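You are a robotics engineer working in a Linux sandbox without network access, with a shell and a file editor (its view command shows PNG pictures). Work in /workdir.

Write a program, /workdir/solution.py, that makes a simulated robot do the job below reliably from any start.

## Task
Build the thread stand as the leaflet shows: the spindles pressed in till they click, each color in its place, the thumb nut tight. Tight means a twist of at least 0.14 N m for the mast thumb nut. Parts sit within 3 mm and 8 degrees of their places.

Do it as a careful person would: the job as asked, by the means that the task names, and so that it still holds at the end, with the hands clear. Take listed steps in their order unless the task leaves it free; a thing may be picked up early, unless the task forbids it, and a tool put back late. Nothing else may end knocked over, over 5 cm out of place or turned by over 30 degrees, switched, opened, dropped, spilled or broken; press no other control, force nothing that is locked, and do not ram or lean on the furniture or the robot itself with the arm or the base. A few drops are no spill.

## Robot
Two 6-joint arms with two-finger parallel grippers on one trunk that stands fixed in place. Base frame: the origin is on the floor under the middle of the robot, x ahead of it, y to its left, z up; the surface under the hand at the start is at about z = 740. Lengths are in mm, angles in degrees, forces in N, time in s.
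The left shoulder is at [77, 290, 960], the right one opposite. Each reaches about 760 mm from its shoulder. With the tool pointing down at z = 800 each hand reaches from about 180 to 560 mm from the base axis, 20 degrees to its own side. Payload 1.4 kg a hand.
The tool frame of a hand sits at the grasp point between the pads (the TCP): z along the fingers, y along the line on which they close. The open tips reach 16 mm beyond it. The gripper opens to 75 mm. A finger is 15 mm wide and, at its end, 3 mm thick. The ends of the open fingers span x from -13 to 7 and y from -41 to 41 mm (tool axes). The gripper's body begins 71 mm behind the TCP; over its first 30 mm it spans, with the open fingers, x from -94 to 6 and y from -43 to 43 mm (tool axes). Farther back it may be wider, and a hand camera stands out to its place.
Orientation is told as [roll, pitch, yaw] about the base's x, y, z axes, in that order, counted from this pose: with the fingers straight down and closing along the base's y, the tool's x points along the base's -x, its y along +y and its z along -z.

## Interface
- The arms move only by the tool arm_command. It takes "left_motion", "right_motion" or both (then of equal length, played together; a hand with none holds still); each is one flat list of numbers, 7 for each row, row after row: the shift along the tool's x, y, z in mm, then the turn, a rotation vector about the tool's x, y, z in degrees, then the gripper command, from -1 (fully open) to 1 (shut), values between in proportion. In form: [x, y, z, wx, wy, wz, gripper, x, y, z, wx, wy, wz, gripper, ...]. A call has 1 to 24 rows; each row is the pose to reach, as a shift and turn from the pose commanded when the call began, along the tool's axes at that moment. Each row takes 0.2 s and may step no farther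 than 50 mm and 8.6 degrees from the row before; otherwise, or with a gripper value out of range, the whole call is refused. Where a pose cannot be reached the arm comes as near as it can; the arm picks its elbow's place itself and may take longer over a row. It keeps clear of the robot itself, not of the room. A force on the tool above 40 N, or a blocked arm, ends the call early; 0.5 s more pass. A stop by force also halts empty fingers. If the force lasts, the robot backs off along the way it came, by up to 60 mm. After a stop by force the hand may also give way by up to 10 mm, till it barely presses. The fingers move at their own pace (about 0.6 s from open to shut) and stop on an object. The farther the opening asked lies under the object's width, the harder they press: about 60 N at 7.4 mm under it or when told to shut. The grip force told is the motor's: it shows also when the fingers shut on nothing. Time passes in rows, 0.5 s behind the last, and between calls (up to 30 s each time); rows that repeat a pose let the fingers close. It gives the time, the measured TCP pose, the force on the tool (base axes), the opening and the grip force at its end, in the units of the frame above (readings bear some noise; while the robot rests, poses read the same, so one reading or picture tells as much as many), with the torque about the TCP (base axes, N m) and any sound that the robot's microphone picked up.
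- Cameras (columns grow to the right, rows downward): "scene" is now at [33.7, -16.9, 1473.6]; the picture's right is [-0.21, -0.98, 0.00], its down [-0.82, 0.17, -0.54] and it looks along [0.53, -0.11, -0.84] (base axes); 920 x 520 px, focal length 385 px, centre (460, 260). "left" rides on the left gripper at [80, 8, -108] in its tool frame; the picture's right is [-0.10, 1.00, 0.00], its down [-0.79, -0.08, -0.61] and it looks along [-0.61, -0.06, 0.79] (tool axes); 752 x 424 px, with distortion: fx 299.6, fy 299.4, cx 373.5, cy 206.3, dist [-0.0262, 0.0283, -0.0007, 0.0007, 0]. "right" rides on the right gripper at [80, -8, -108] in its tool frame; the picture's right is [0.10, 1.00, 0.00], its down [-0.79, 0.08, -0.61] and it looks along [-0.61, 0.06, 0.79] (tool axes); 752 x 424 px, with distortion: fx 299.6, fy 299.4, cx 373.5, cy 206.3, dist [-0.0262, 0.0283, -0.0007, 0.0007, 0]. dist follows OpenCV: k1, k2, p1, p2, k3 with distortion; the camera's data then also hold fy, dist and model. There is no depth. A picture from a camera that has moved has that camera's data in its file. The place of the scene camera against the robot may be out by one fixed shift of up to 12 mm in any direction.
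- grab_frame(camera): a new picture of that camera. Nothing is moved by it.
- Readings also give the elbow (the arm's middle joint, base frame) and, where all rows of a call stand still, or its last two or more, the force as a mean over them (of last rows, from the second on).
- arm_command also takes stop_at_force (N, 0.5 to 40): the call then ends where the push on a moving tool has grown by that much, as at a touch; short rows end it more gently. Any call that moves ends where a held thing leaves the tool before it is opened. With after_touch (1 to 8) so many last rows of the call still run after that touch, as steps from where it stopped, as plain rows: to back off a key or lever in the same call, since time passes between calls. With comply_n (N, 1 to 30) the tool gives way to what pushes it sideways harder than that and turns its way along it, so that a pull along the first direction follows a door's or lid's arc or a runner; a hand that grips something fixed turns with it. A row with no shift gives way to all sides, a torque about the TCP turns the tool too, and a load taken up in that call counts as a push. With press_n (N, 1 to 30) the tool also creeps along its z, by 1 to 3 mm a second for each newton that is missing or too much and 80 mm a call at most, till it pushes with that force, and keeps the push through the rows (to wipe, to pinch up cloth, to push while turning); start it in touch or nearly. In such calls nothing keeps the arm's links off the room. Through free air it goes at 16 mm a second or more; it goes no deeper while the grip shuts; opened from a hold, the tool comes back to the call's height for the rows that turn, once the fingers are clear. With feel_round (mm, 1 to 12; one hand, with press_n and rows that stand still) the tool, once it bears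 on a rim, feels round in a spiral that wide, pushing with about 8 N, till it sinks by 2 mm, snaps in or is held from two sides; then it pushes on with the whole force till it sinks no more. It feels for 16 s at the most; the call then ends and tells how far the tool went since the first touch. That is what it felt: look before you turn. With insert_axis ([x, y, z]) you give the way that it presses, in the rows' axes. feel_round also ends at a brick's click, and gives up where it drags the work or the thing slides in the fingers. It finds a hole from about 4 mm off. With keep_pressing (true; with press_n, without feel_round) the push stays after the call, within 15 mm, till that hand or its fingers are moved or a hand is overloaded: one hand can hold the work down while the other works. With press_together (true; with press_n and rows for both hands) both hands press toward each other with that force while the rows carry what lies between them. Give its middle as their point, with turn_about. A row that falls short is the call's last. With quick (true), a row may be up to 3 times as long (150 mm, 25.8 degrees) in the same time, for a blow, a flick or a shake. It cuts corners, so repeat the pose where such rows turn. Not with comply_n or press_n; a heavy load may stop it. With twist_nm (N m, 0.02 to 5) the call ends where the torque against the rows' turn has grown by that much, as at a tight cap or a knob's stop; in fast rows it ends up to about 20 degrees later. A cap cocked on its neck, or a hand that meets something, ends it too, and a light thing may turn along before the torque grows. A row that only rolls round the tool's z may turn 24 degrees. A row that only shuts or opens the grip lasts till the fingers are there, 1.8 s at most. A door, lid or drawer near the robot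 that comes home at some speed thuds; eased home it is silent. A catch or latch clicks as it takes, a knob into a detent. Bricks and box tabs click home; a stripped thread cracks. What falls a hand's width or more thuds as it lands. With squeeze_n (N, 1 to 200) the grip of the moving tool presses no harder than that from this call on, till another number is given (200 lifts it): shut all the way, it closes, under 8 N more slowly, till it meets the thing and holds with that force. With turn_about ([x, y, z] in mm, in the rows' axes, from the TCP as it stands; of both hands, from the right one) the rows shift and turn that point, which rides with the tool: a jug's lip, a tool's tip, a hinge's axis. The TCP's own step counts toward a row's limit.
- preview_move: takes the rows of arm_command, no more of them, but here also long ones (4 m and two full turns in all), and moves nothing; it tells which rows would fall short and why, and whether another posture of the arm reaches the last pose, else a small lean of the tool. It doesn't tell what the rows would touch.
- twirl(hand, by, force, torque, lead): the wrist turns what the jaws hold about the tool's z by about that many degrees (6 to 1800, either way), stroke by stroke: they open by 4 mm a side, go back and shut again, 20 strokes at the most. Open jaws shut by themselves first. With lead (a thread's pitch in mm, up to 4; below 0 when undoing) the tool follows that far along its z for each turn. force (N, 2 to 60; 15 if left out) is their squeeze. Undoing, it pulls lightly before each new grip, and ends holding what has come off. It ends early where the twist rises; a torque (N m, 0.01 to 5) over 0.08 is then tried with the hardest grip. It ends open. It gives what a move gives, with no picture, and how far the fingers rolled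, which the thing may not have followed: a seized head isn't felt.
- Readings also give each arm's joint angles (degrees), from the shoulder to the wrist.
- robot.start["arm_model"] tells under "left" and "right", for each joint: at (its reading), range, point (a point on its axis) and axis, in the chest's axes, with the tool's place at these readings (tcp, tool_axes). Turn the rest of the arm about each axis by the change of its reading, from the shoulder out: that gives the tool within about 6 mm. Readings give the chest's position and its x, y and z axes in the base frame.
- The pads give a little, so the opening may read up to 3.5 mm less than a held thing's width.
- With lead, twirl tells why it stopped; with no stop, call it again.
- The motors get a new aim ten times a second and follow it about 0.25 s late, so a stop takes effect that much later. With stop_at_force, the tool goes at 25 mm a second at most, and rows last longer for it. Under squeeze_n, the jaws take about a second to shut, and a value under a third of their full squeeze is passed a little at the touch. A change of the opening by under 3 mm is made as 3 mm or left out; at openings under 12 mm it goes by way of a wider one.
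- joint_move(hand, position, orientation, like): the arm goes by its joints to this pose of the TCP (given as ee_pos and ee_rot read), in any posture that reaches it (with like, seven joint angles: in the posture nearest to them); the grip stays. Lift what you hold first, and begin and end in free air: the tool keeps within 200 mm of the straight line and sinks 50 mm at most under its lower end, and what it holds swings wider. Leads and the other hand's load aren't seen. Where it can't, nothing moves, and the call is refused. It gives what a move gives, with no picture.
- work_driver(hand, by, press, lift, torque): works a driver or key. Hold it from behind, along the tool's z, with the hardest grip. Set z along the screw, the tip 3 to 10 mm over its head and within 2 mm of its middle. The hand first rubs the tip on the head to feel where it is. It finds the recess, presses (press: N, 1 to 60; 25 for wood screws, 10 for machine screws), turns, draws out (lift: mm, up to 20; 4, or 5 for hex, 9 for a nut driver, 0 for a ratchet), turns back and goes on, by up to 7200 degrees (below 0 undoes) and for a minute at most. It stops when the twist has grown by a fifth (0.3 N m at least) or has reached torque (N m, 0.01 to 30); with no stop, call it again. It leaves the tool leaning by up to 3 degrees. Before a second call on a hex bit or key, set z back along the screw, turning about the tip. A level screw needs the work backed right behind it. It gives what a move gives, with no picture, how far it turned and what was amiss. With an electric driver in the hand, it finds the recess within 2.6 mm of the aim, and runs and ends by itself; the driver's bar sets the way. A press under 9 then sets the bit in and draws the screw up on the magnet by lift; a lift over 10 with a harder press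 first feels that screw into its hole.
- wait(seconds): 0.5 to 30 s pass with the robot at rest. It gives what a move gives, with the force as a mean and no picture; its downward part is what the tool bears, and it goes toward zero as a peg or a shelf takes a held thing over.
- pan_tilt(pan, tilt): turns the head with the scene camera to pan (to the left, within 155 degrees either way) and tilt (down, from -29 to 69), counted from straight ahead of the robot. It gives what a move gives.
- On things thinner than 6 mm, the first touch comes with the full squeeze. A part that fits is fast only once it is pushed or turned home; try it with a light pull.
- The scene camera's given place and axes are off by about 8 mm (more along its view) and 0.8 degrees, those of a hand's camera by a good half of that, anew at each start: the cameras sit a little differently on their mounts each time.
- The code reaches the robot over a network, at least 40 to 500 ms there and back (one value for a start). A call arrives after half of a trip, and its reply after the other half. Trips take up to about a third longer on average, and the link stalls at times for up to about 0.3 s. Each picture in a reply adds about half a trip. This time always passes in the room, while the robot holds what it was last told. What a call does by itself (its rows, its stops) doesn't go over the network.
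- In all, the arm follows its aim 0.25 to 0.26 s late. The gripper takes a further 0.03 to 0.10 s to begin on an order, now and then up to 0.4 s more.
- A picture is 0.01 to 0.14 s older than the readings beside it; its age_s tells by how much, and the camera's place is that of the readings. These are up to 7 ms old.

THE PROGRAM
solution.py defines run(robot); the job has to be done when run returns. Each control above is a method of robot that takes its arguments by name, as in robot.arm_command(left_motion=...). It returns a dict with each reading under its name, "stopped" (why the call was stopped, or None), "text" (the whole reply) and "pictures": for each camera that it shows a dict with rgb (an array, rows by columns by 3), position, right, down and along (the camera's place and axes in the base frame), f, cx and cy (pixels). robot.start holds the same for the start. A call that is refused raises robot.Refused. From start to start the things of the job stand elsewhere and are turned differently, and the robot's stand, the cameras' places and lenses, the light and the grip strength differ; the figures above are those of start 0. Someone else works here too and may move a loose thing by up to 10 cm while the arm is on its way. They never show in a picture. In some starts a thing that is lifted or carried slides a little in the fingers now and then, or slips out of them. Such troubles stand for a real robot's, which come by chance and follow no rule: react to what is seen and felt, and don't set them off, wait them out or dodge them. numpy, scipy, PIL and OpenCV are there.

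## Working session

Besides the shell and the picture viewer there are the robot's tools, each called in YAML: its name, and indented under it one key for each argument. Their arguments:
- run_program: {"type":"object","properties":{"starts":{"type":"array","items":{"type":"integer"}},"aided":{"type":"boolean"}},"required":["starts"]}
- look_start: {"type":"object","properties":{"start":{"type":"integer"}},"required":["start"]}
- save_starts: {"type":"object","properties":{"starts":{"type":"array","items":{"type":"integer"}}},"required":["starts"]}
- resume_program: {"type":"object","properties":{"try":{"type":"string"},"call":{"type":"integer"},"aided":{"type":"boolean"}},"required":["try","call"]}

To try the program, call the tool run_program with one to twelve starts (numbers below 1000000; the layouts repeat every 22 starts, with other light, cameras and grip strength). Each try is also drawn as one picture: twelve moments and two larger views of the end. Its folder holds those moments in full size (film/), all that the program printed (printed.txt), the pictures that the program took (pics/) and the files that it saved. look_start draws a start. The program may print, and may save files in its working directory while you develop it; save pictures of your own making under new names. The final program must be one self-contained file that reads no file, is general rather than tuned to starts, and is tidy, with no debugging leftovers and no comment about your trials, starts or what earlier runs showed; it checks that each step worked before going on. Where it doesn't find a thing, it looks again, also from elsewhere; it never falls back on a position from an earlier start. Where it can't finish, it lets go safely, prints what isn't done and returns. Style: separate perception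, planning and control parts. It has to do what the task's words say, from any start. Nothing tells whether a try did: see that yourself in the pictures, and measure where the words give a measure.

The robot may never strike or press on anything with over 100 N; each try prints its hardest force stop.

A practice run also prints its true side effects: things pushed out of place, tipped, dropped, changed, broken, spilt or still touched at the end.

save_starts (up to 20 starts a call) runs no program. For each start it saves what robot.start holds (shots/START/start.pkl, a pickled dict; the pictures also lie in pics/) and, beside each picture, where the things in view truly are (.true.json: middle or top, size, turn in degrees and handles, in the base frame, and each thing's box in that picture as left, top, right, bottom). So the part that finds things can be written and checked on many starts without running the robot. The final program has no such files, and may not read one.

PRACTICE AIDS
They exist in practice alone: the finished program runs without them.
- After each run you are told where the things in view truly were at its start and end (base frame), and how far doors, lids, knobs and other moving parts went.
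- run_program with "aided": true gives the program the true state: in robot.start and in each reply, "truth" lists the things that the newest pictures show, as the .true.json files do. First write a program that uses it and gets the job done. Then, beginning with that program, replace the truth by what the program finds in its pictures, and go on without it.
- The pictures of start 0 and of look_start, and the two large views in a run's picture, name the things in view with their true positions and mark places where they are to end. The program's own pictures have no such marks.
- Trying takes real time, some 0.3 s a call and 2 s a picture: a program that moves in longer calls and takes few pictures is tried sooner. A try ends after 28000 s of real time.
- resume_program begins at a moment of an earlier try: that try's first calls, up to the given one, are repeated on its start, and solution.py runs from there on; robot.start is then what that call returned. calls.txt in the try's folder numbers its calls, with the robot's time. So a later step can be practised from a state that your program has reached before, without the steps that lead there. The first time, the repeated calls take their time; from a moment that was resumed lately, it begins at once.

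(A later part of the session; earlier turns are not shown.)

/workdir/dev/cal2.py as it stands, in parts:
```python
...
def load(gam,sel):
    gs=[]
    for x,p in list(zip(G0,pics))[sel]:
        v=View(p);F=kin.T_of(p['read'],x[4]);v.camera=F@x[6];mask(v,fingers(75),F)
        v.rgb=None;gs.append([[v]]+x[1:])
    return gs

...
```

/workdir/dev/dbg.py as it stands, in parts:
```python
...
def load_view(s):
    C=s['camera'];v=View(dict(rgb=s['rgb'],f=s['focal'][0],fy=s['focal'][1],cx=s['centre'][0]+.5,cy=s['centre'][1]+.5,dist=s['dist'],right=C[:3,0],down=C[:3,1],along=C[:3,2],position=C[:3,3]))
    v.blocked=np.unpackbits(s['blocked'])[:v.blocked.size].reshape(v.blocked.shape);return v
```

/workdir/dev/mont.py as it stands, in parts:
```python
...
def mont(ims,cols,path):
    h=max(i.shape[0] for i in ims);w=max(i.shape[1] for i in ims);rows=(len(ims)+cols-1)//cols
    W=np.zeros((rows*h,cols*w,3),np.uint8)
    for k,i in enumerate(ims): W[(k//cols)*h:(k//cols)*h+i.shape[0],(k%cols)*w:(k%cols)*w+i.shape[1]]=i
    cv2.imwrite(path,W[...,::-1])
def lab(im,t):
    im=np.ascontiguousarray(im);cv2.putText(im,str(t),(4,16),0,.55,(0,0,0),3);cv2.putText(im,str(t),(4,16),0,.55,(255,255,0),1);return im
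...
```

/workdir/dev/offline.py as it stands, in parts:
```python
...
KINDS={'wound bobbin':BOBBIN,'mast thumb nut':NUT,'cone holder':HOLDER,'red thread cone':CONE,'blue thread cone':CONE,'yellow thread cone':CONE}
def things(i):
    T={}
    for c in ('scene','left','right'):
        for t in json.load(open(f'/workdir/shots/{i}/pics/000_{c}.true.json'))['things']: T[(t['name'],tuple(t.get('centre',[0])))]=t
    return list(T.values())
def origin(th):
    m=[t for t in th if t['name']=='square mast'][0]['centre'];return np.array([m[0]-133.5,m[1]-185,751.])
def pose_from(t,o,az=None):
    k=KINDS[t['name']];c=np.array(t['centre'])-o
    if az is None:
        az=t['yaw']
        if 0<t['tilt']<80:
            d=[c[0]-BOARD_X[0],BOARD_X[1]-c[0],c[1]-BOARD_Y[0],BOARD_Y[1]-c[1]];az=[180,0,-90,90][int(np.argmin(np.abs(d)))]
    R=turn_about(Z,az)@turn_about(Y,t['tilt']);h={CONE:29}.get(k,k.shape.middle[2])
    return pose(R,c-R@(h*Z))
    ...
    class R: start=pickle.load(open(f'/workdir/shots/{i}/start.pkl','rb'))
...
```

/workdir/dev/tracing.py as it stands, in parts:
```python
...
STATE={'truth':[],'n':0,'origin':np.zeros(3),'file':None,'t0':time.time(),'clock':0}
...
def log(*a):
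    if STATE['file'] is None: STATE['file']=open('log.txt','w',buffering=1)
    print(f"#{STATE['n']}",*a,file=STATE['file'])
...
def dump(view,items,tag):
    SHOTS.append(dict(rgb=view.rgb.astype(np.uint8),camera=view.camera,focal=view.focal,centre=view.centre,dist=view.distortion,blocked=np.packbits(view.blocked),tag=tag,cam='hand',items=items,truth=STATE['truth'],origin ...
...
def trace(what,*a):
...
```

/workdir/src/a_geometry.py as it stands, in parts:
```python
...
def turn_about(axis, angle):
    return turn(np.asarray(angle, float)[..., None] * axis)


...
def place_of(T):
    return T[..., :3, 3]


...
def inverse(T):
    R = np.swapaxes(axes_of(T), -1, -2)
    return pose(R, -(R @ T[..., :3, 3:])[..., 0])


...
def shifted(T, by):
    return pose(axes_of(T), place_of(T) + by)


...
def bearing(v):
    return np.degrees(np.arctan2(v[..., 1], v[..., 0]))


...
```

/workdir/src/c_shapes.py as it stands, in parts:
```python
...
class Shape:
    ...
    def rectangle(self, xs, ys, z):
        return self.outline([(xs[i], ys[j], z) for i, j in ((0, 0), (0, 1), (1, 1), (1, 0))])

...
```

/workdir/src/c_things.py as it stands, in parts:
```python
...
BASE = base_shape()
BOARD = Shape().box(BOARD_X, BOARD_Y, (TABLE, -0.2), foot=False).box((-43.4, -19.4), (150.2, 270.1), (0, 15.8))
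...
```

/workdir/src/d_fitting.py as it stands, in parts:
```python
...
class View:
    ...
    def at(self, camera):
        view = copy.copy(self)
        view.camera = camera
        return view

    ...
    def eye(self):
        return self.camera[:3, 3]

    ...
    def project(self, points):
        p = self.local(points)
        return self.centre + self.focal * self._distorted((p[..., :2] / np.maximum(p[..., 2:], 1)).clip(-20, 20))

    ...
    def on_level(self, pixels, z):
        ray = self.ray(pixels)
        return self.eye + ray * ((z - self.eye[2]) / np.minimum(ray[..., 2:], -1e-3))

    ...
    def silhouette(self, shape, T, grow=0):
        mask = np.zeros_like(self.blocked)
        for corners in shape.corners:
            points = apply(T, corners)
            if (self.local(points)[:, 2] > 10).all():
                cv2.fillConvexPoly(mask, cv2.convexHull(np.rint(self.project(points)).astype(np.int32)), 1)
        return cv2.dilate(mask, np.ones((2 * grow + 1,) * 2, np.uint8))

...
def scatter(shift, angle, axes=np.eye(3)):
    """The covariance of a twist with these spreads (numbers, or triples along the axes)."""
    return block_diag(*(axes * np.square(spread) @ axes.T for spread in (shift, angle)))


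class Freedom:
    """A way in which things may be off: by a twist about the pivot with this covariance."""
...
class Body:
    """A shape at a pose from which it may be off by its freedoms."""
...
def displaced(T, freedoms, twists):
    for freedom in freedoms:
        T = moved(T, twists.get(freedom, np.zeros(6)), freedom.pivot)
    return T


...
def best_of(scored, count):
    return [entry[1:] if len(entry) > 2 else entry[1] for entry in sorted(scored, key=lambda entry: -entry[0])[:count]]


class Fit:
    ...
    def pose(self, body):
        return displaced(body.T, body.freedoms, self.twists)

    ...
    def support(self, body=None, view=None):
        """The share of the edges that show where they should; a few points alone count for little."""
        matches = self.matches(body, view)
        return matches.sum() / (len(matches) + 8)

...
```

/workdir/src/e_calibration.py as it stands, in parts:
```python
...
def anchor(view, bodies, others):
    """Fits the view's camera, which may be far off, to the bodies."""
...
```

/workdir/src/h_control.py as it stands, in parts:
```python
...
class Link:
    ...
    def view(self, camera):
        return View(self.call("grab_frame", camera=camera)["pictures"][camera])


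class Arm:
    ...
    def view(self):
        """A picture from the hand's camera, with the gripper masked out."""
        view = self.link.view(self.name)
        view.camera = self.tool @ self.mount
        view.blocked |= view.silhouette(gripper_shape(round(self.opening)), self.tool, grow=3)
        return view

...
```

```bash
cd /workdir; cat dev/dbg.py dev/mont.py dev/ov.py dev/offline.py; ls runs/022_start0 runs/022_start0/pics | head -40
```

```text
import sys,pickle,cv2,numpy as np
sys.path[:0]=['/workdir/src','/workdir/dev']
from a_geometry import *
from c_shapes import *
from d_fitting import *
from mont import mont,lab
np.set_printoptions(precision=2,suppress=True,linewidth=170)
def draw(view,items,scale=1.,box=None,flip=True,text='',others=()):
    im=view.rgb.clip(0,255).astype(np.uint8)
    if box is None: box=(0,0,im.shape[1],im.shape[0])
    x0,y0,x1,y1=[int(v) for v in box]
    im=cv2.copyMakeBorder(im,400,400,400,400,cv2.BORDER_CONSTANT)[y0+400:y1+400,x0+400:x1+400]
    im=cv2.resize(im,None,fx=scale,fy=scale,interpolation=cv2.INTER_CUBIC)
    cols=[(255,0,0),(0,255,255),(255,0,255),(0,255,0),(255,255,0)]
    for k,(shape,T) in enumerate(items):
        p,px,n=visible_edges(view,shape,T,[o for o in others if o[1] is not T])
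        for u,v in (px-(x0,y0)+.5)*scale-.5: cv2.circle(im,(int(round(u*4)),int(round(v*4))),3,cols[k%5],-1,cv2.LINE_AA,2)
    if flip: im=im[::-1,::-1]
    return lab(im,text)
def around(view,p,r):
    u,v=view.project(np.array(p,float));return (int(u-r),int(v-r),int(u-r)+2*r,int(v-r)+2*r)
def refine(make,g,groups,prior,gsig=3.,blurs=(2,1,.7,.6,.6),others=lambda T:(),gap=3.):
    """make(g,view)->Shape; groups: list of [views,T,expected]; joint fit of the shape numbers g (dict) and the poses"""
    names=list(g);g0=np.array([g[n] for n in names],float);x=g0.copy();K=len(x)
    for blur in blurs:
        H=np.eye(K)/gsig**2;b=-(x-g0)/gsig**2;back=[];rs=[]
        for grp in groups:
            views,T,exp=grp[:3];Js=[];Os=[];Cs=[]
            for v in views:
                sh=make(dict(zip(names,x)),v);eye=apply(inverse(T),v.eye);sp=gap/v.scale(T[:3,3])
                P0,_=sh.edges(eye,sp);p,px,n=visible_edges(v,sh,T,others(T),gap)
                if len(p)<3: continue
                idx=np.array([np.argmin(((P0-q)**2).sum(1)) for q in p]);J=np.zeros((len(p),K))
                for k in range(K):
                    y=x.copy();y[k]+=1e-4;P1,_=make(dict(zip(names,y)),v).edges(eye,sp)
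                    if len(P1)==len(P0): J[:,k]=((v.project(apply(T,P1[idx]))-px)*n).sum(1)/1e-4
                o,c=edge_candidates(v,px,n,int(2.5*blur+1.5));Js.append(np.c_[J,pixel_rates(v,T,p,n)]);Os.append(o);Cs.append(c)
            if not Js: back.append(None);continue
            J,o,c=map(np.concatenate,(Js,Os,Cs));l=c*np.exp(-.5*(o/blur)**2);sh_=l/(l.sum(1,keepdims=True)+.15);w=sh_.sum(1)/blur**2;m=(sh_*o).sum(1)/(sh_.sum(1)+1e-9)
            rs.append((np.sum(w*m*m)/w.sum())**.5)
            A=(J.T*w)@J;r=(J.T*w)@m;A[K:,K:]+=prior;r[K:]-=prior@difference(T,exp);Ai=np.linalg.inv(A[K:,K:])
            H+=A[:K,:K]-A[:K,K:]@Ai@A[K:,:K];b+=r[:K]-A[:K,K:]@Ai@r[K:];back.append((Ai,A[K:,:K],r[K:]))
        dx=np.linalg.solve(H,b);x+=dx
        for grp,bk in zip(groups,back):
            if bk: grp[1]=nudged(grp[1],bk[0]@(bk[2]-bk[1]@dx))
    sd=np.sqrt(np.diag(np.linalg.inv(H)))
    print('rms',np.round(np.mean(rs),2),' '.join(f'{n}={a:.2f}({s:.2f})' for n,a,s in zip(names,x,sd)))
    return dict(zip(names,x))
def mount(s):
    a=unit([-.6093,-.0600*s,.7906]);r=unit([-.0977*s,.9952,0]);d=unit(np.cross(a,r));r=np.cross(d,a)
    return pose(np.c_[r,d,a],[81.2,7.3*s,-107.9])
def load_view(s):
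    C=s['camera'];v=View(dict(rgb=s['rgb'],f=s['focal'][0],fy=s['focal'][1],cx=s['centre'][0]+.5,cy=s['centre'][1]+.5,dist=s['dist'],right=C[:3,0],down=C[:3,1],along=C[:3,2],position=C[:3,3]))
    v.blocked=np.unpackbits(s['blocked'])[:v.blocked.size].reshape(v.blocked.shape);return v
import pickle,sys,cv2,numpy as np
def mont(ims,cols,path):
    h=max(i.shape[0] for i in ims);w=max(i.shape[1] for i in ims);rows=(len(ims)+cols-1)//cols
    W=np.zeros((rows*h,cols*w,3),np.uint8)
    for k,i in enumerate(ims): W[(k//cols)*h:(k//cols)*h+i.shape[0],(k%cols)*w:(k%cols)*w+i.shape[1]]=i
    cv2.imwrite(path,W[...,::-1])
def lab(im,t):
    im=np.ascontiguousarray(im);cv2.putText(im,str(t),(4,16),0,.55,(0,0,0),3);cv2.putText(im,str(t),(4,16),0,.55,(255,255,0),1);return im
if __name__=='__main__':
    S=pickle.load(open(sys.argv[1]+'/shots.pkl','rb'));idx=eval(sys.argv[2]);cols=int(sys.argv[3]);sc=float(sys.argv[4]) if len(sys.argv)>4 else 1
    box=eval(sys.argv[5]) if len(sys.argv)>5 else None
    ims=[]
    for i in idx:
        im=S[i]['rgb']
        if box: im=im[box[1]:box[3],box[0]:box[2]]
        if S[i]['cam']!='scene': im=im[::-1,::-1]
        ims.append(lab(cv2.resize(im,None,fx=sc,fy=sc,interpolation=cv2.INTER_CUBIC),f"{i} {S[i]['tag']}"))
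    mont(ims,cols,'/workdir/v/m.png')
"ov.py run idx cols scale [box]: shots with the fitted items"
import sys;sys.path[:0]=['/workdir/src','/workdir/dev']
from dbg import *
from c_things import *
SH={k.name:k.shape for k in (BOBBIN,NUT,HOLDER,CONE,SPINDLE,MAST,BAR)};SH['base']=BASE
S=pickle.load(open(sys.argv[1]+'/shots.pkl','rb'));idx=eval(sys.argv[2]);cols=int(sys.argv[3]);sc=float(sys.argv[4]);box=eval(sys.argv[5]) if len(sys.argv)>5 else None
ims=[]
for i in idx:
    v=load_view(S[i]);its=[(BOARD,np.eye(4))]+[(SH[n],T) for n,T in S[i]['items']]
    b=box
    if box and len(box)==2: b=around(v,box[0],box[1])
    ims.append(draw(v,its,sc,b,S[i]['cam']!='scene',f"{i} {S[i]['tag']}",its))
mont(ims,cols,'/workdir/v/m.png')
import sys,json,pickle,time,numpy as np
sys.path[:0]=['/workdir/src','/workdir/dev']
from h_control import *
from g_planning import *
np.set_printoptions(precision=1,suppress=True,linewidth=200)
KINDS={'wound bobbin':BOBBIN,'mast thumb nut':NUT,'cone holder':HOLDER,'red thread cone':CONE,'blue thread cone':CONE,'yellow thread cone':CONE}
def things(i):
    T={}
    for c in ('scene','left','right'):
        for t in json.load(open(f'/workdir/shots/{i}/pics/000_{c}.true.json'))['things']: T[(t['name'],tuple(t.get('centre',[0])))]=t
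    return list(T.values())
def origin(th):
    m=[t for t in th if t['name']=='square mast'][0]['centre'];return np.array([m[0]-133.5,m[1]-185,751.])
def pose_from(t,o,az=None):
    k=KINDS[t['name']];c=np.array(t['centre'])-o
    if az is None:
        az=t['yaw']
        if 0<t['tilt']<80:
            d=[c[0]-BOARD_X[0],BOARD_X[1]-c[0],c[1]-BOARD_Y[0],BOARD_Y[1]-c[1]];az=[180,0,-90,90][int(np.argmin(np.abs(d)))]
    R=turn_about(Z,az)@turn_about(Y,t['tilt']);h={CONE:29}.get(k,k.shape.middle[2])
    return pose(R,c-R@(h*Z))
def make(i):
    class R: start=pickle.load(open(f'/workdir/shots/{i}/start.pkl','rb'))
    th=things(i);o=origin(th);link=Link(R);w=World();w.arms=[Arm(link,'left'),Arm(link,'right')]
    for a in w.arms:
        a.calibration=Calibration(a.chain,at(*-o),a.posture);put(a,at(*-o)@tool_pose([220,430*a.side,1010],25*a.side))
    w.parts=[Part(KINDS[t['name']],pose_from(t,o),2.,t['name'].split()[0] if 'thread cone' in t['name'] else None) for t in th if t['name'] in KINDS]
    w.parts+=[Part(SPINDLE,T,1.) for T in RACK_SEATS]+[Part(MAST,MAST_ON_BEARERS,1.),Part(BAR,BAR_ON_BEARERS,1.)]
    return w,o
def put(a,T):
    a.tool=T;a.posture=a.postures_for(T)
    if a.held: a.held.T=T@a.in_hand
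def settled(p,T):
    if 5<angle_between(axis_of(T),Z)<40: m=apply(T,p.shape.middle);return p.kind.resting([m[0],m[1],support_level(m)],0,0)
    return T
def desc(T):
    z=axis_of(T);return f"az{bearing(z):.0f} tilt{angle_between(z,-Z):.0f} lean{np.degrees(np.arcsin(T[2,1])):.0f}"
if __name__=='__main__':
  for i in map(int,sys.argv[1:]):
    w,o=make(i);of=lambda k:[p for p in w.parts if p.kind is k]
    jobs=[(p,BOBBIN_SEAT) for p in of(BOBBIN)]+[(of(MAST)[0],MAST_SEAT)]+list(zip(of(SPINDLE),SPINDLE_SEATS))
    jobs+=[(p,s@at(0,0,4)) for p,s in zip(of(HOLDER),SPINDLE_SEATS)]+[(p,s@at(0,0,8)) for p,s in zip(of(CONE),SPINDLE_SEATS)]
    jobs+=[(of(BAR)[0],MAST_SEAT@at(0,0,191))]+[(p,MAST_SEAT@at(0,0,199)) for p in of(NUT)]
    print('--',i,o)
    stand=[(p.shape,g) for p,g in jobs];awk=[p for p,g in jobs if p.kind in(HOLDER,CONE,NUT) and not stays_handy(w,p,stand)]
    for p,g in jobs:
        for q in list(awk):
            if q is p: awk.remove(q);continue
            t=time.time();tr=plan_staging(w,q,[]);print('   early',q.name,q.middle+o,'before',p.name,tr and f"{tr.arm.name[0]} c{tr.cost:.1f} {desc(q.T@tr.tool_on_part)} to {place_of(tr.goal)+o} {time.time()-t:.1f}s")
            if tr: q.T=settled(q,tr.goal);awk.remove(q)
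        s=f'{p.name[:11]:11s}'
        for k in range(4):
            t=time.time();tr=plan_transfer(w,p,g,ENTRY[p.kind]+12)
            if tr is None: s+=' NONE %s'%(p.middle+o);break
            s+=f" | {tr.arm.name[0]} c{tr.cost:.1f} {desc(p.T@tr.tool_on_part)} {time.time()-t:.1f}s"
            p.T=settled(p,tr.goal)
            if tr.final: break
        p.T=g
        if '-v' in sys.argv[0] or k or tr is None or tr.cost>9 or len(sys.argv)<3: print(s)
runs/022_start0:
calls.txt
film
film.png
log.txt
pics
printed.txt
shots.pkl
solution.py

runs/022_start0/pics:
000_left.json
000_left.png
000_right.json
000_right.png
000_scene.json
000_scene.png
004_scene.json
004_scene.png
008_left.json
008_left.png
009_left.json
009_left.png
011_left.json
011_left.png
014_left.json
014_left.png
020_right.json
020_right.png
021_right.json
021_right.png
023_right.json
023_right.png
026_right.json
026_right.png
032_left.json
032_left.png
036_left.json
036_left.png
040_left.json
```

View /workdir/runs/022_start0/pics/004_scene.png

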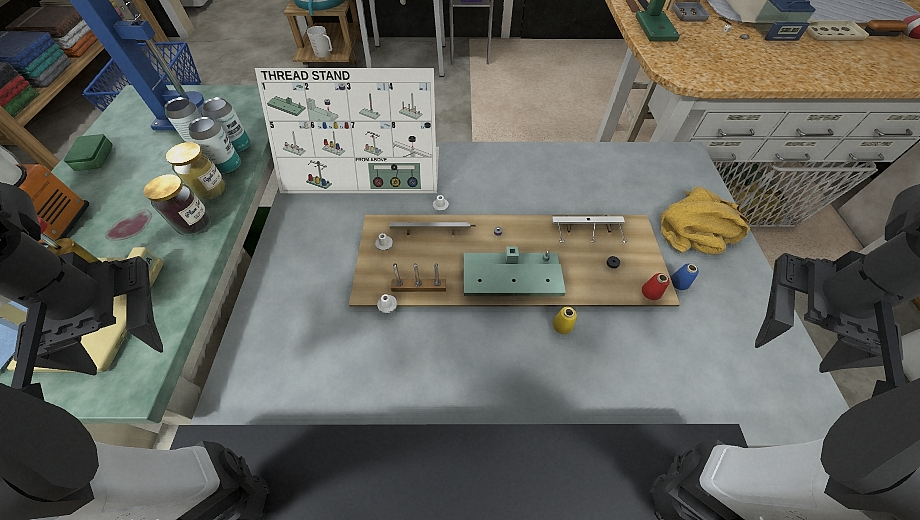

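```bash
cd /workdir; cat > /tmp/a.py <<'E'
import sys;sys.path[:0]=['/workdir/src','/workdir/dev']
from dbg import *
ims=[]
for n in (0,1,3,4,6,9,13,14,19,21):
    s=pickle.load(open(f'runs/022_start{n}/shots.pkl','rb'))[0]
    ims.append(lab(cv2.resize(s['rgb'][40:400,150:850],None,fx=1.3,fy=1.3,interpolation=cv2.INTER_CUBIC),n))
mont(ims[:6],2,'v/m.png');mont(ims[6:],2,'v/m2.png')
E
python3 /tmp/a.py
```

```text
(no output)
```

View /workdir/v/m.png

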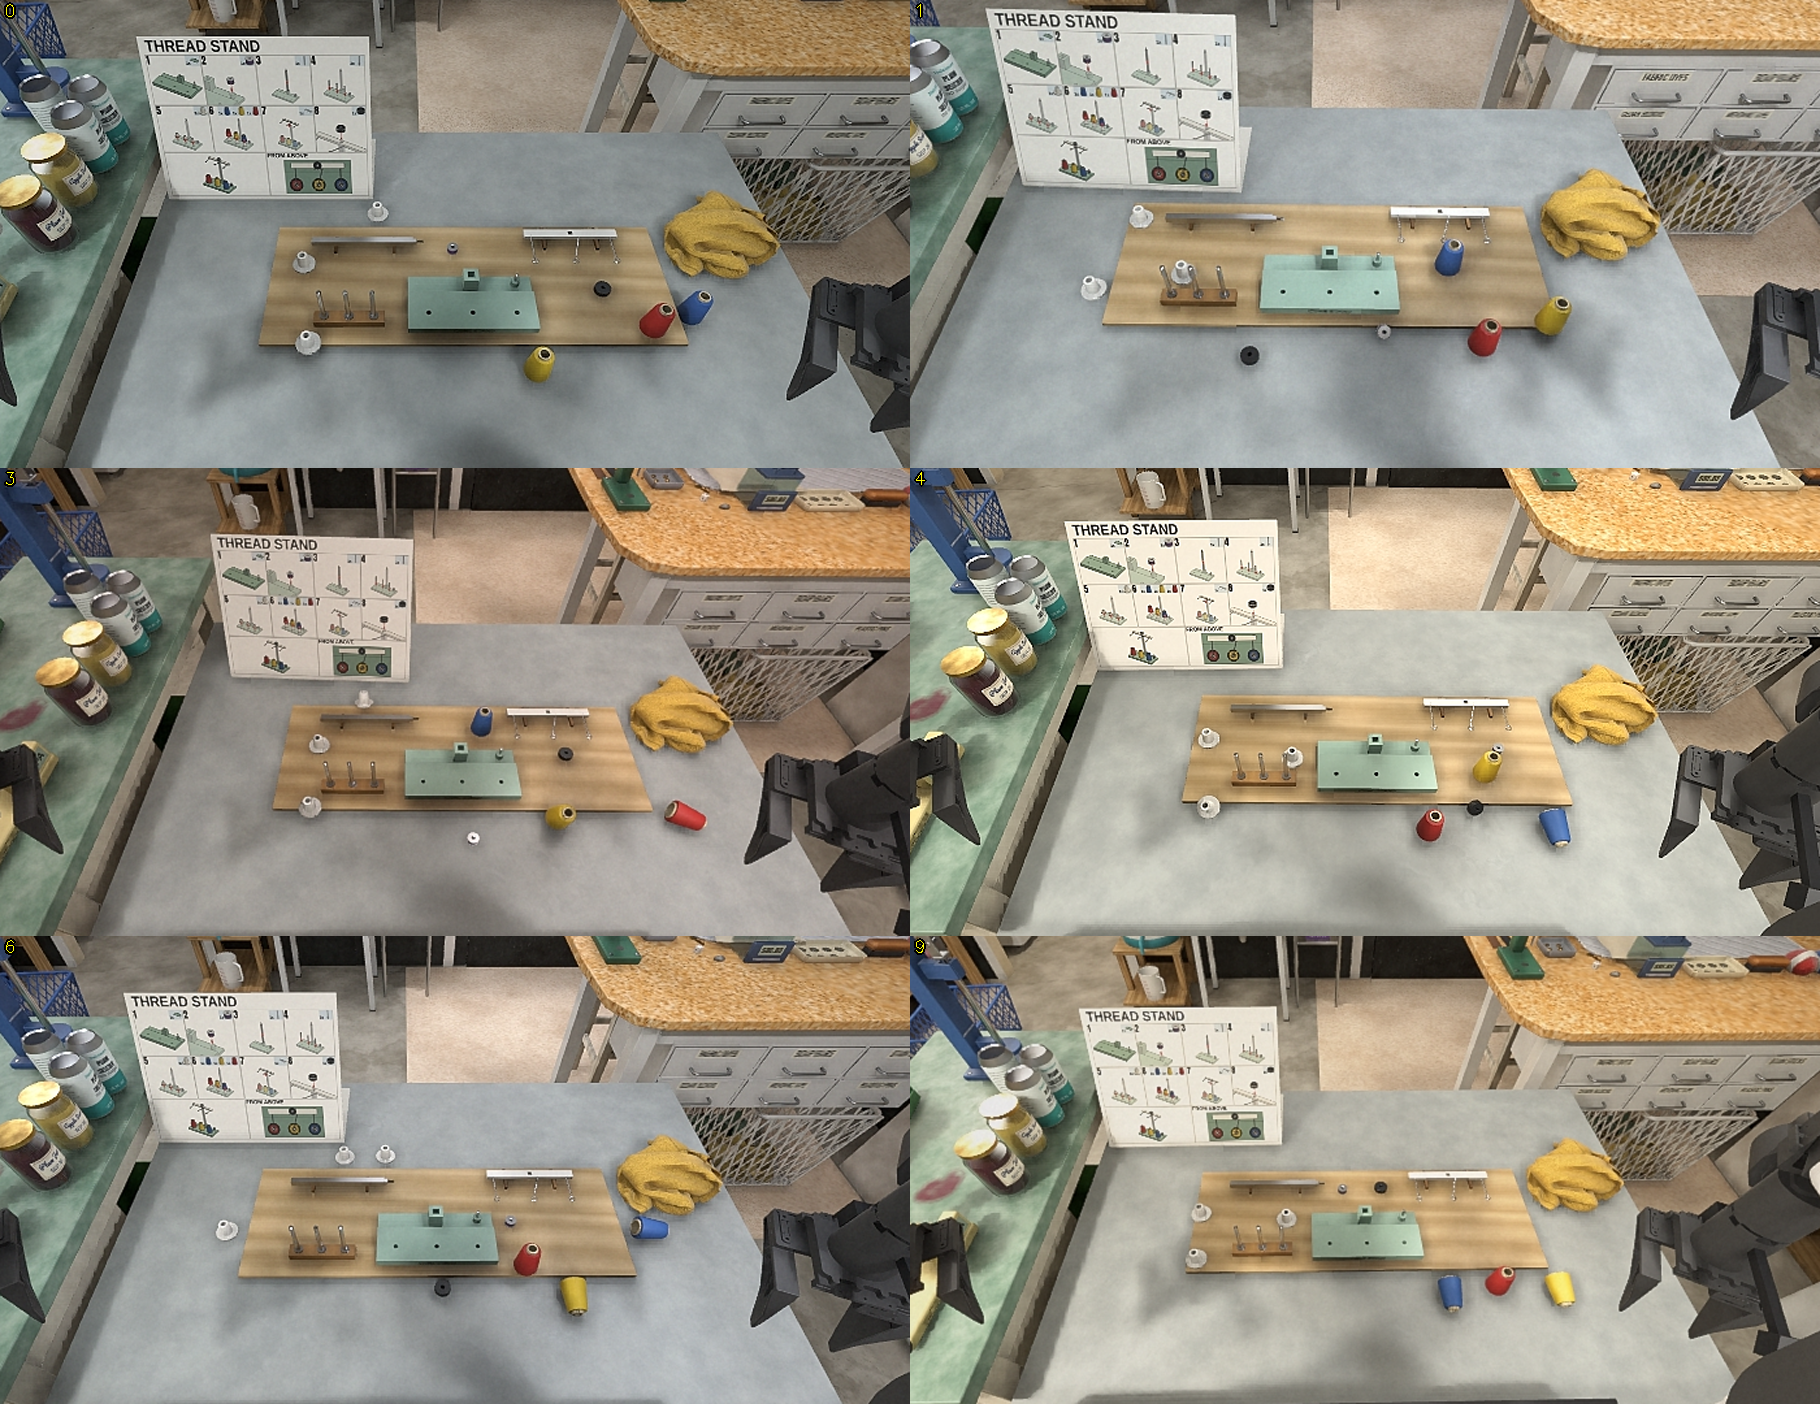

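View /workdir/v/m2.png

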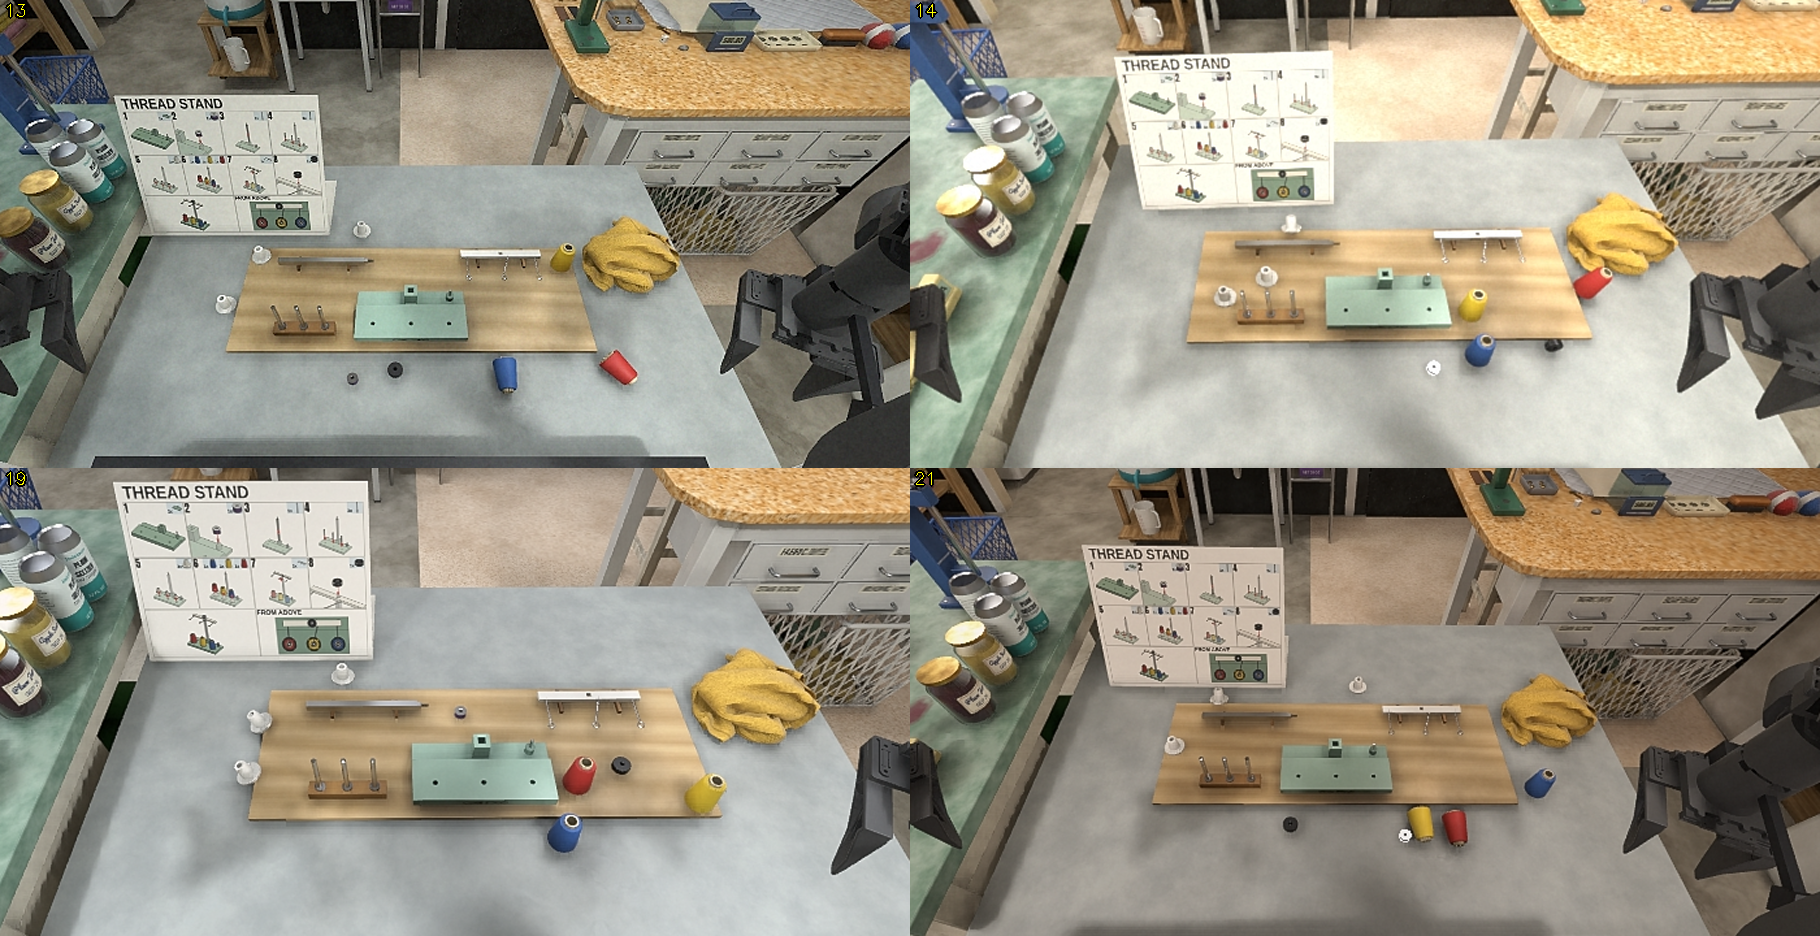

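```bash
cd /workdir; export OMP_NUM_THREADS=1 OPENBLAS_NUM_THREADS=1; cat > /tmp/a.py <<'E'
import sys;sys.path[:0]=['/workdir/src','/workdir/dev']
from dbg import *
from offline import *
P={}
for i in range(22):
    th=things(i);o=origin(th)
    for t in th:
        if 'centre' in t: P.setdefault(t['name'],[]).append(np.r_[np.array(t['centre'])-o,t.get('yaw',0),t.get('size',[0,0,0])])
for n,v in P.items():
    v=np.array(v);print(n,len(v),v.min(0),v.max(0))
s=pickle.load(open(f'runs/022_start0/shots.pkl','rb'))
print([t for t in s[0]['truth'] if t['name'] not in KINDS])
E
python3 /tmp/a.py
```

```text
cone holder 65 [-113.5  -64.     3.  -179.    42.    42.    29. ] [247.5 404.   14.  176.   42.   42.   29. ]
red thread cone 22 [-133.5 -409.     8.  -145.    44.    44.    58. ] [ 76.5  43.   29.  171.   44.   44.   58. ]
yellow thread cone 21 [-127.5 -417.     8.  -172.    44.    44.    58. ] [143.5 -98.   29.  152.   44.   44.   58. ]
blue thread cone 22 [-132.5 -408.     8.  -174.    44.    44.    58. ] [115.5  82.   29.  166.   44.   44.   58. ]
square mast 22 [133.5 185.   14.   43.   12.   12.  211. ] [133.5 185.   14.   48.   12.   12.  211. ]
guide bar 22 [ 122.5 -200.    12.   -90.   176.    79.     8. ] [ 122.5 -199.    12.   -90.   176.    79.     8. ]
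wound bobbin 21 [-142.5 -221.    -5.  -161.    21.    20.    12. ] [148.5 110.    6.  169.   21.   20.   12. ]
spindle 66 [-31.5 168.   46.  -90.   16.   16.   88. ] [-31.5 253.   46.  -90.   16.   16.   88. ]
mast thumb nut 22 [-130.5 -283.    -4.  -148.    28.    28.    15. ] [123.5 123.    7.  167.   28.   28.   15. ]
thread stand base 16 [ -0.5   0.   20.  -90.  220.  113.   40. ] [  0.5   1.   20.  -90.  220.  113.   40. ]
thread stand parts board 12 [ 53.5   0.    2.  -90.  720.  260.   27. ] [ 53.5   1.    2.  -90.  720.  260.   27. ]
jar sealer head 7 [-184.5  791.   276.     0.     0.     0.     0. ] [-184.5  792.   276.     0.     0.     0.     0. ]
jar sealer 11 [-139.5  800.   219.     0.   230.   160.   260. ] [-139.5  801.   219.     0.   230.   160.   260. ]
yellow t-shirt 3 [ 155.5 -486.    17.     0.     0.     0.     0. ] [ 155.5 -485.    17.     0.     0.     0.     0. ]
jar sealer pump 8 [-69.5 820.  245.    0.    0.    0.    0. ] [-69.5 821.  245.    0.    0.    0.    0. ]
canning lid 2 [ 75.5 700.  200.  -10.   66.   66.    8. ] [ 75.5 701.  200.  -10.   66.   66.    8. ]
new plum jam jar 1 [ 75.5 700.  145.  -10.   74.   74.  113. ] [ 75.5 700.  145.  -10.   74.   74.  113. ]
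[{'name': 'square mast', 'centre': [638.0, 64.0, 765.0], 'size': [12.0, 12.0, 211.0], 'yaw': 44.0, 'tilt': 90, 'foot_top_z': [759.0, 771.0]}, {'name': 'guide bar', 'centre': [627.0, -320.0, 763.0], 'size': [176.0, 79.0, 8.0], 'yaw': -90.0, 'tilt': 0, 'foot_top_z': [759.0, 767.0]}, {'name': 'spindle', 'centre': [473.0, 132.0, 797.0], 'size': [16.0, 16.0, 88.0], 'yaw': -90.0, 'tilt': 0, 'foot_top_z': [753.0, 841.0]}, {'name': 'spindle', 'centre': [473.0, 90.0, 797.0], 'size': [16.0, 16.0, 88.0], 'yaw': -90.0, 'tilt': 0, 'foot_top_z': [753.0, 841.0]}, {'name': 'spindle', 'centre': [473.0, 48.0, 797.0], 'size': [16.0, 16.0, 88.0], 'yaw': -90.0, 'tilt': 0, 'foot_top_z': [753.0, 841.0]}, {'name': 'jar sealer head', 'centre': [320.0, 671.0, 1027.0], 'handles': [[320.0, 655.0, 1065.0]], 'moves': 'slides', 'axis': [0.0, 0.0, -1.0], 'now': 0.2, 'shut_open': [0.0, 36.0]}, {'name': 'jar sealer', 'centre': [365.0, 680.0, 970.0], 'size': [230.0, 160.0, 260.0], 'yaw': 0.0, 'tilt': 0, 'foot_top_z': [840.0, 1100.0]}, {'name': 'jar sealer pump', 'centre': [435.0, 700.0, 996.0], 'handles': [[435.0, 700.0, 1012.0]], 'moves': 'slides', 'axis': [0.0, 0.0, -1.0], 'now': -0.0, 'shut_open': [0.0, 40.0]}]
```

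```bash
cd /workdir; export OMP_NUM_THREADS=1 OPENBLAS_NUM_THREADS=1; cat > src/i_survey.py <<'E'
import cv2
import numpy as np
from a_geometry import *
from c_things import *
from d_fitting import *
from e_calibration import *
from f_world import *
from tracing import trace

# ======================================================================== perception: surveying the table

BOARD_HEIGHT = 751.0  # in the robot's frame
ZONE = (-270, 290), (-560, 520)  # the part of the table round the board where things can lie


class Map:
    """A picture laid out flat on a level, as if seen from straight above."""

    def __init__(self, view, xs, ys, level, step=2.0):
        self.step = step
        self.points = np.stack(np.meshgrid(np.arange(*xs, step), np.arange(*ys, step), level, indexing="ij"), -1)[:, :, 0]
        self.pixels = view.project(self.points).astype(np.float32)
        self.rgb = self.warp(cv2.GaussianBlur(view.rgb, (0, 0), 0.6))

    def warp(self, image):
        return cv2.remap(image, self.pixels, None, cv2.INTER_LINEAR)

    def mean(self, values, weights, spread):
        """The weighted mean of the values round each place, within about spread mm."""
        total, weight = (cv2.GaussianBlur(np.float32(each), (0, 0), spread / self.step) for each in (values * weights, weights))
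        return total / (weight.reshape(weights.shape) + 1e-6)


def patches(mask):
    """The rows and columns of each connected patch, the largest first."""
    count, labels, stats, _ = cv2.connectedComponentsWithStats(np.uint8(mask))
    return [np.nonzero(labels == i) for i in 1 + np.argsort(-stats[1:, cv2.CC_STAT_AREA])[:12]]


def greenness(rgb):
    return np.log((rgb[..., 1] + 5) ** 2 / ((rgb[..., 0] + 5) * (rgb[..., 2] + 5)))


def is_base_green(rgb):
    return (greenness(rgb) - np.median(greenness(rgb)) > 0.12) & (rgb[..., 1] > 1.04 * rgb[..., 0])


def base_guesses(flat):
    """Poses on the map's level of green patches as large as the base."""
    for patch in patches(cv2.morphologyEx(np.uint8(is_base_green(flat.rgb)), cv2.MORPH_OPEN, np.ones((3, 3)))):
        middle, sides, angle = cv2.minAreaRect(np.float32(flat.points[patch][:, :2]))
        if 150 < max(sides) < 280 and 60 < min(sides) < 170:
            yaw = (angle + 90 * (sides[0] > sides[1]) + 90) % 180 - 90
            yield pose(turn_about(Z, yaw), (*middle, 0))


def find_board(view):
    """The pose of the robot in the world's frame, from a picture of the head's camera; or None."""
    bodies = [Body(BOARD, np.eye(4)), Body(BASE, np.eye(4))]
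    fits = []
    for guess in base_guesses(Map(view, (200, 900), (-600, 600), BOARD_HEIGHT + 14)):
        robot_base = inverse(shifted(guess, BOARD_HEIGHT * Z))
        seen = view.at(robot_base @ view.camera)
        seen.freedoms = [Freedom(np.zeros(3), scatter(10, (0.8, 0.8, 2)))]
        fit = anchor(seen, bodies, [])
        board = view.camera @ inverse(displaced(seen.camera, seen.freedoms, fit.twists))
        middle = view.on_level(view.project(place_of(board)), BOARD_HEIGHT)
        fits.append((fit.support(), inverse(pose(turn_about(Z, bearing(board[:3, 0])), middle))))
        trace("note", "board", fit.support(), middle, bearing(board[:3, 0]))
    return next(iter(best_of([fit for fit in fits if fit[0] > 0.3], 1)), None)
E
cat > dev/sv.py <<'E'
import sys;sys.path[:0]=['/workdir/src','/workdir/dev']
from dbg import *
import tracing;tracing.STATE['file']=sys.stdout
from i_survey import *
from offline import KINDS,pose_from
N=(0,1,3,4,6,9,13,14,19,21)
def shots(n): return pickle.load(open(f'/workdir/runs/022_start{n}/shots.pkl','rb'))
E
cat > /tmp/a.py <<'E'
import sys;sys.path[:0]=['/workdir/dev']
from sv import *
import time
ims=[];out={}
for n in N:
    S=shots(n);v=load_view(S[0]);t=time.time();R=find_board(v);print(n,place_of(inverse(R))-S[1]['origin'],'%.1fs'%(time.time()-t))
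    v.camera=R@v.camera;v.freedoms=[Freedom(np.zeros(3),scatter(10,1))];f=anchor(v,[Body(BOARD,np.eye(4)),Body(BASE,np.eye(4))],[]);v.camera=displaced(v.camera,v.freedoms,f.twists);out[n]=v.camera
    m=Map(v,(-330,480),(-700,700),0);im=m.rgb.astype(np.uint8).copy()
    cv2.rectangle(im,((ZONE[1][0]+700)//2,(ZONE[0][0]+330)//2),((ZONE[1][1]+700)//2,(ZONE[0][1]+330)//2),(255,0,0),1)
    ims.append(lab(im[::-1,::-1],n))
pickle.dump(out,open('/tmp/scams.pkl','wb'))
mont([ims[i] for i in (0,1,2,5,7,8)],2,'v/m.png')
E
python3 /tmp/a.py
```

```text
#0 note board 0.7941376127668589 [ 505.3 -116.6  751. ] 0.15349768648448076
0 [ 0.8  3.4 -0. ] 0.3s
#0 note board 0.7602785093009455 [546.3 -26.4 751. ] -0.3734988267641821
#0 note board 0.26537796069064856 [823.7 278.7 751. ] -2.6541435913129083
1 [-8.2 -6.4  0. ] 0.5s
#0 note board 0.762860369710085 [ 494.1 -115.3  751. ] -0.09560371083457575
3 [-10.4   4.7  -0. ] 0.3s
#0 note board 0.7806295714995094 [ 514.1 -117.7  751. ] -0.34015527852915467
4 [9.6 2.3 0. ] 0.3s
#0 note board 0.7807611081053223 [506.5 -62.6 751. ] 0.0587177792802873
6 [2.  7.4 0. ] 0.3s
#0 note board 0.742873513299078 [ 509.6 -107.9  751. ] 1.0150045094286038
9 [ 5.1 12.1 -0. ] 0.3s
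#0 note board 0.7778501908595057 [470.5 -16.1 751. ] -0.10988720566080264
#0 note board 0.3077044735462237 [760.  287.5 751. ] -1.0482272325864272
13 [16.   3.9 -0. ] 0.4s
#0 note board 0.7668691329083122 [ 509.3 -134.6  751. ] 0.32433493915378103
14 [  4.8 -14.6   0. ] 0.3s
#0 note board 0.7694170689585613 [ 505.4 -127.8  751. ] 0.28292230760264675
19 [ 0.9 -7.8 -0. ] 0.3s
#0 note board 0.7869448707405499 [506.3 -45.7 751. ] 0.2649558646579844
21 [ 1.8 24.3 -0. ] 0.2s
```

View /workdir/v/m.png

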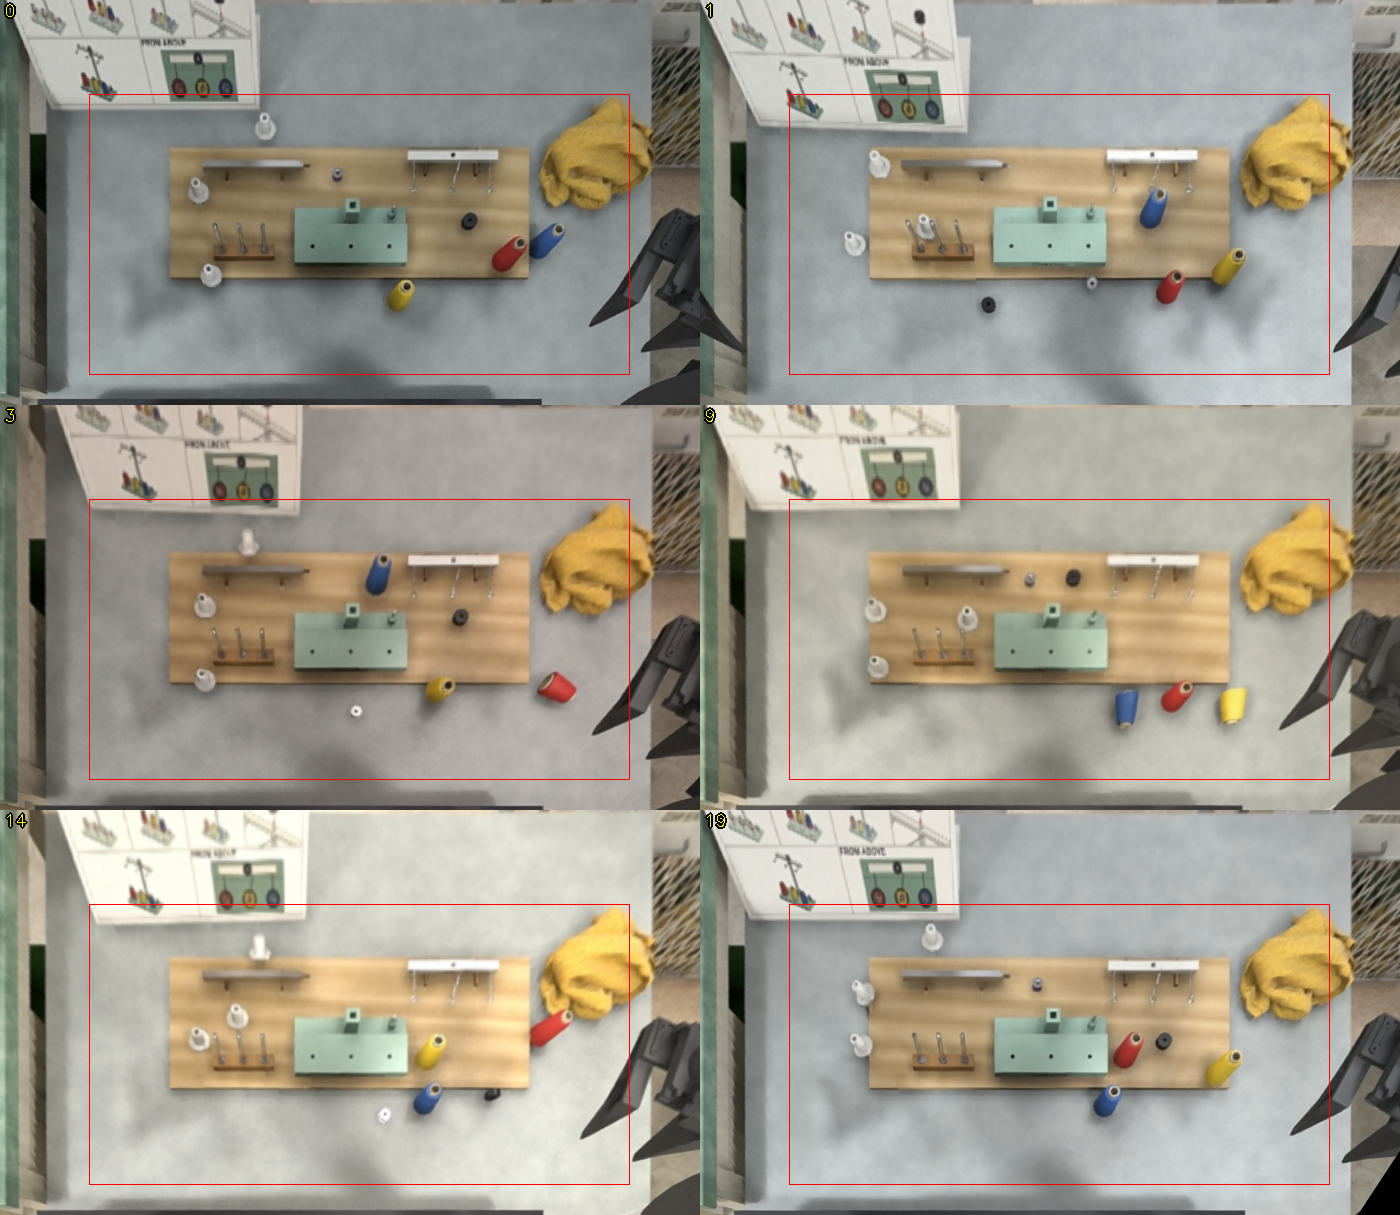

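```bash
cd /workdir; export OMP_NUM_THREADS=1 OPENBLAS_NUM_THREADS=1; cat > /tmp/a.py <<'E'
import sys;sys.path[:0]=['/workdir/dev']
from sv import *
cams=pickle.load(open('/tmp/scams.pkl','rb'))
rows={}
for n in N:
    S=shots(n);v0=load_view(S[0]);C=v0.camera;v0.camera=cams[n];o=S[1]['origin']
    B=C@inverse(cams[n]);yaw=bearing(B[:3,0]);p=place_of(C)-turn_about(Z,yaw)@place_of(cams[n]);print(n,'pnp',p-o)
    for s in S[7:]:
        if not s.get('subject'): continue
        k=KINDS[s['subject']['name']];T=pose_from(s['subject'],o)
        for cam,v in (('scene',v0),('hand',load_view(s))):
            m=Map(v,*ZONE,0);ok=(m.warp(np.float32(v.blocked==0))>.99)
            onb=(m.points[...,0]>BOARD_X[0])&(m.points[...,0]<BOARD_X[1])&(abs(m.points[...,1])<360)
            tb=np.median(m.rgb[ok&~onb],0);bd=np.median(m.rgb[ok&onb],0) if (ok&onb).any() else tb*0
            sil=cv2.erode(v.silhouette(k.shape,T),np.ones((3,3)))>0
            c=np.median(v.rgb[sil],0)
            rows.setdefault((s['subject']['name'],cam),[]).append(np.r_[c/tb,c]);rows.setdefault(('board',cam),[]).append(np.r_[bd/tb,bd]);rows.setdefault(('table',cam),[]).append(np.r_[tb/tb.mean(),tb])
for k in sorted(rows):
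    a=np.array(rows[k]);l=np.log(a[:,:3].clip(.01));f=np.c_[l.mean(1),l[:,0]-l[:,1],l[:,1]-l[:,2]]
    print(k,len(a),'lum,r-g,g-b min',f.min(0),'med',np.median(f,0),'max',f.max(0),'abs',np.median(a[:,3:],0))
E
python3 /tmp/a.py
```

```text
0 pnp [  9.3  -1.  -11.8]
1 pnp [ -6.7 -10.    2.1]
3 pnp [-8.4 -0.1  8.7]
4 pnp [ 6.7 -1.2 -6.8]
6 pnp [7.  8.  8.4]
9 pnp [1.7 9.  0.3]
13 pnp [14.   5.8  3.5]
14 pnp [ 1.4 -4.7  4.5]
19 pnp [-4.1 -4.1 13.5]
21 pnp [-2.  16.7 15.9]
('blue thread cone', 'hand') 10 lum,r-g,g-b min [-0.7 -0.4 -0.6] med [-0.5 -0.4 -0.5] max [-0.3 -0.3 -0.4] abs [ 67.   98.5 150. ]
('blue thread cone', 'scene') 10 lum,r-g,g-b min [-0.9 -0.4 -0.5] med [-0.7 -0.3 -0.5] max [-0.4 -0.3 -0.3] abs [ 55.5  79.8 120.2]
('board', 'hand') 80 lum,r-g,g-b min [-0.3 -0.  -0.1] med [-0.1  0.1  0.2] max [0.4 0.2 0.4] abs [182.5 165.8 128.8]
('board', 'scene') 80 lum,r-g,g-b min [-0.2  0.1  0.2] med [-0.2  0.1  0.3] max [-0.1  0.1  0.3] abs [168.3 153.2 114.4]
('cone holder', 'hand') 30 lum,r-g,g-b min [ 0.  -0.1 -0.1] med [0.2 0.  0. ] max [0.3 0.1 0. ] abs [216.5 214.5 209. ]
('cone holder', 'scene') 30 lum,r-g,g-b min [-0.1  0.  -0. ] med [0.1 0.  0. ] max [0.2 0.1 0. ] abs [187.  183.5 171. ]
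('mast thumb nut', 'hand') 10 lum,r-g,g-b min [-1.6 -0.  -0.1] med [-1.3 -0.  -0. ] max [-1.1  0.1  0.2] abs [47.5 46.8 43.5]
('mast thumb nut', 'scene') 10 lum,r-g,g-b min [-1.6 -0.  -0.1] med [-1.1  0.  -0. ] max [-0.8  0.1  0. ] abs [56.5 55.5 53. ]
('red thread cone', 'hand') 10 lum,r-g,g-b min [-0.8  0.8 -0.1] med [-0.8  1.   0. ] max [-0.5  1.1  0.1] abs [160.   60.5  55.5]
('red thread cone', 'scene') 10 lum,r-g,g-b min [-1.2  0.8  0. ] med [-0.9  1.1  0.1] max [-0.4  1.2  0.1] abs [142.   50.5  45. ]
('table', 'hand') 80 lum,r-g,g-b min [-0.  -0.2 -0. ] med [-0.  0.  0.] max [-0.   0.1  0.4] abs [167.3 170.5 171.1]
('table', 'scene') 80 lum,r-g,g-b min [-0. -0.  0.] med [-0. -0.  0.] max [-0.   0.   0.1] abs [163.4 167.7 165.4]
('wound bobbin', 'hand') 10 lum,r-g,g-b min [-0.8 -0.  -0.1] med [-0.5  0.1 -0. ] max [0.4 0.1 0. ] abs [107.  102.2 100.2]
('wound bobbin', 'scene') 10 lum,r-g,g-b min [-0.5 -0.  -0.1] med [-0.1  0.  -0. ] max [0.5 0.1 0. ] abs [146.5 145.5 145. ]
('yellow thread cone', 'hand') 10 lum,r-g,g-b min [-0.5  0.1  0.6] med [-0.3  0.2  1. ] max [0.1 0.2 1.2] abs [201.  167.5  60. ]
('yellow thread cone', 'scene') 10 lum,r-g,g-b min [-0.7  0.1  0.6] med [-0.5  0.2  1.1] max [0.  0.2 1.2] abs [164.5 139.   45. ]
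```

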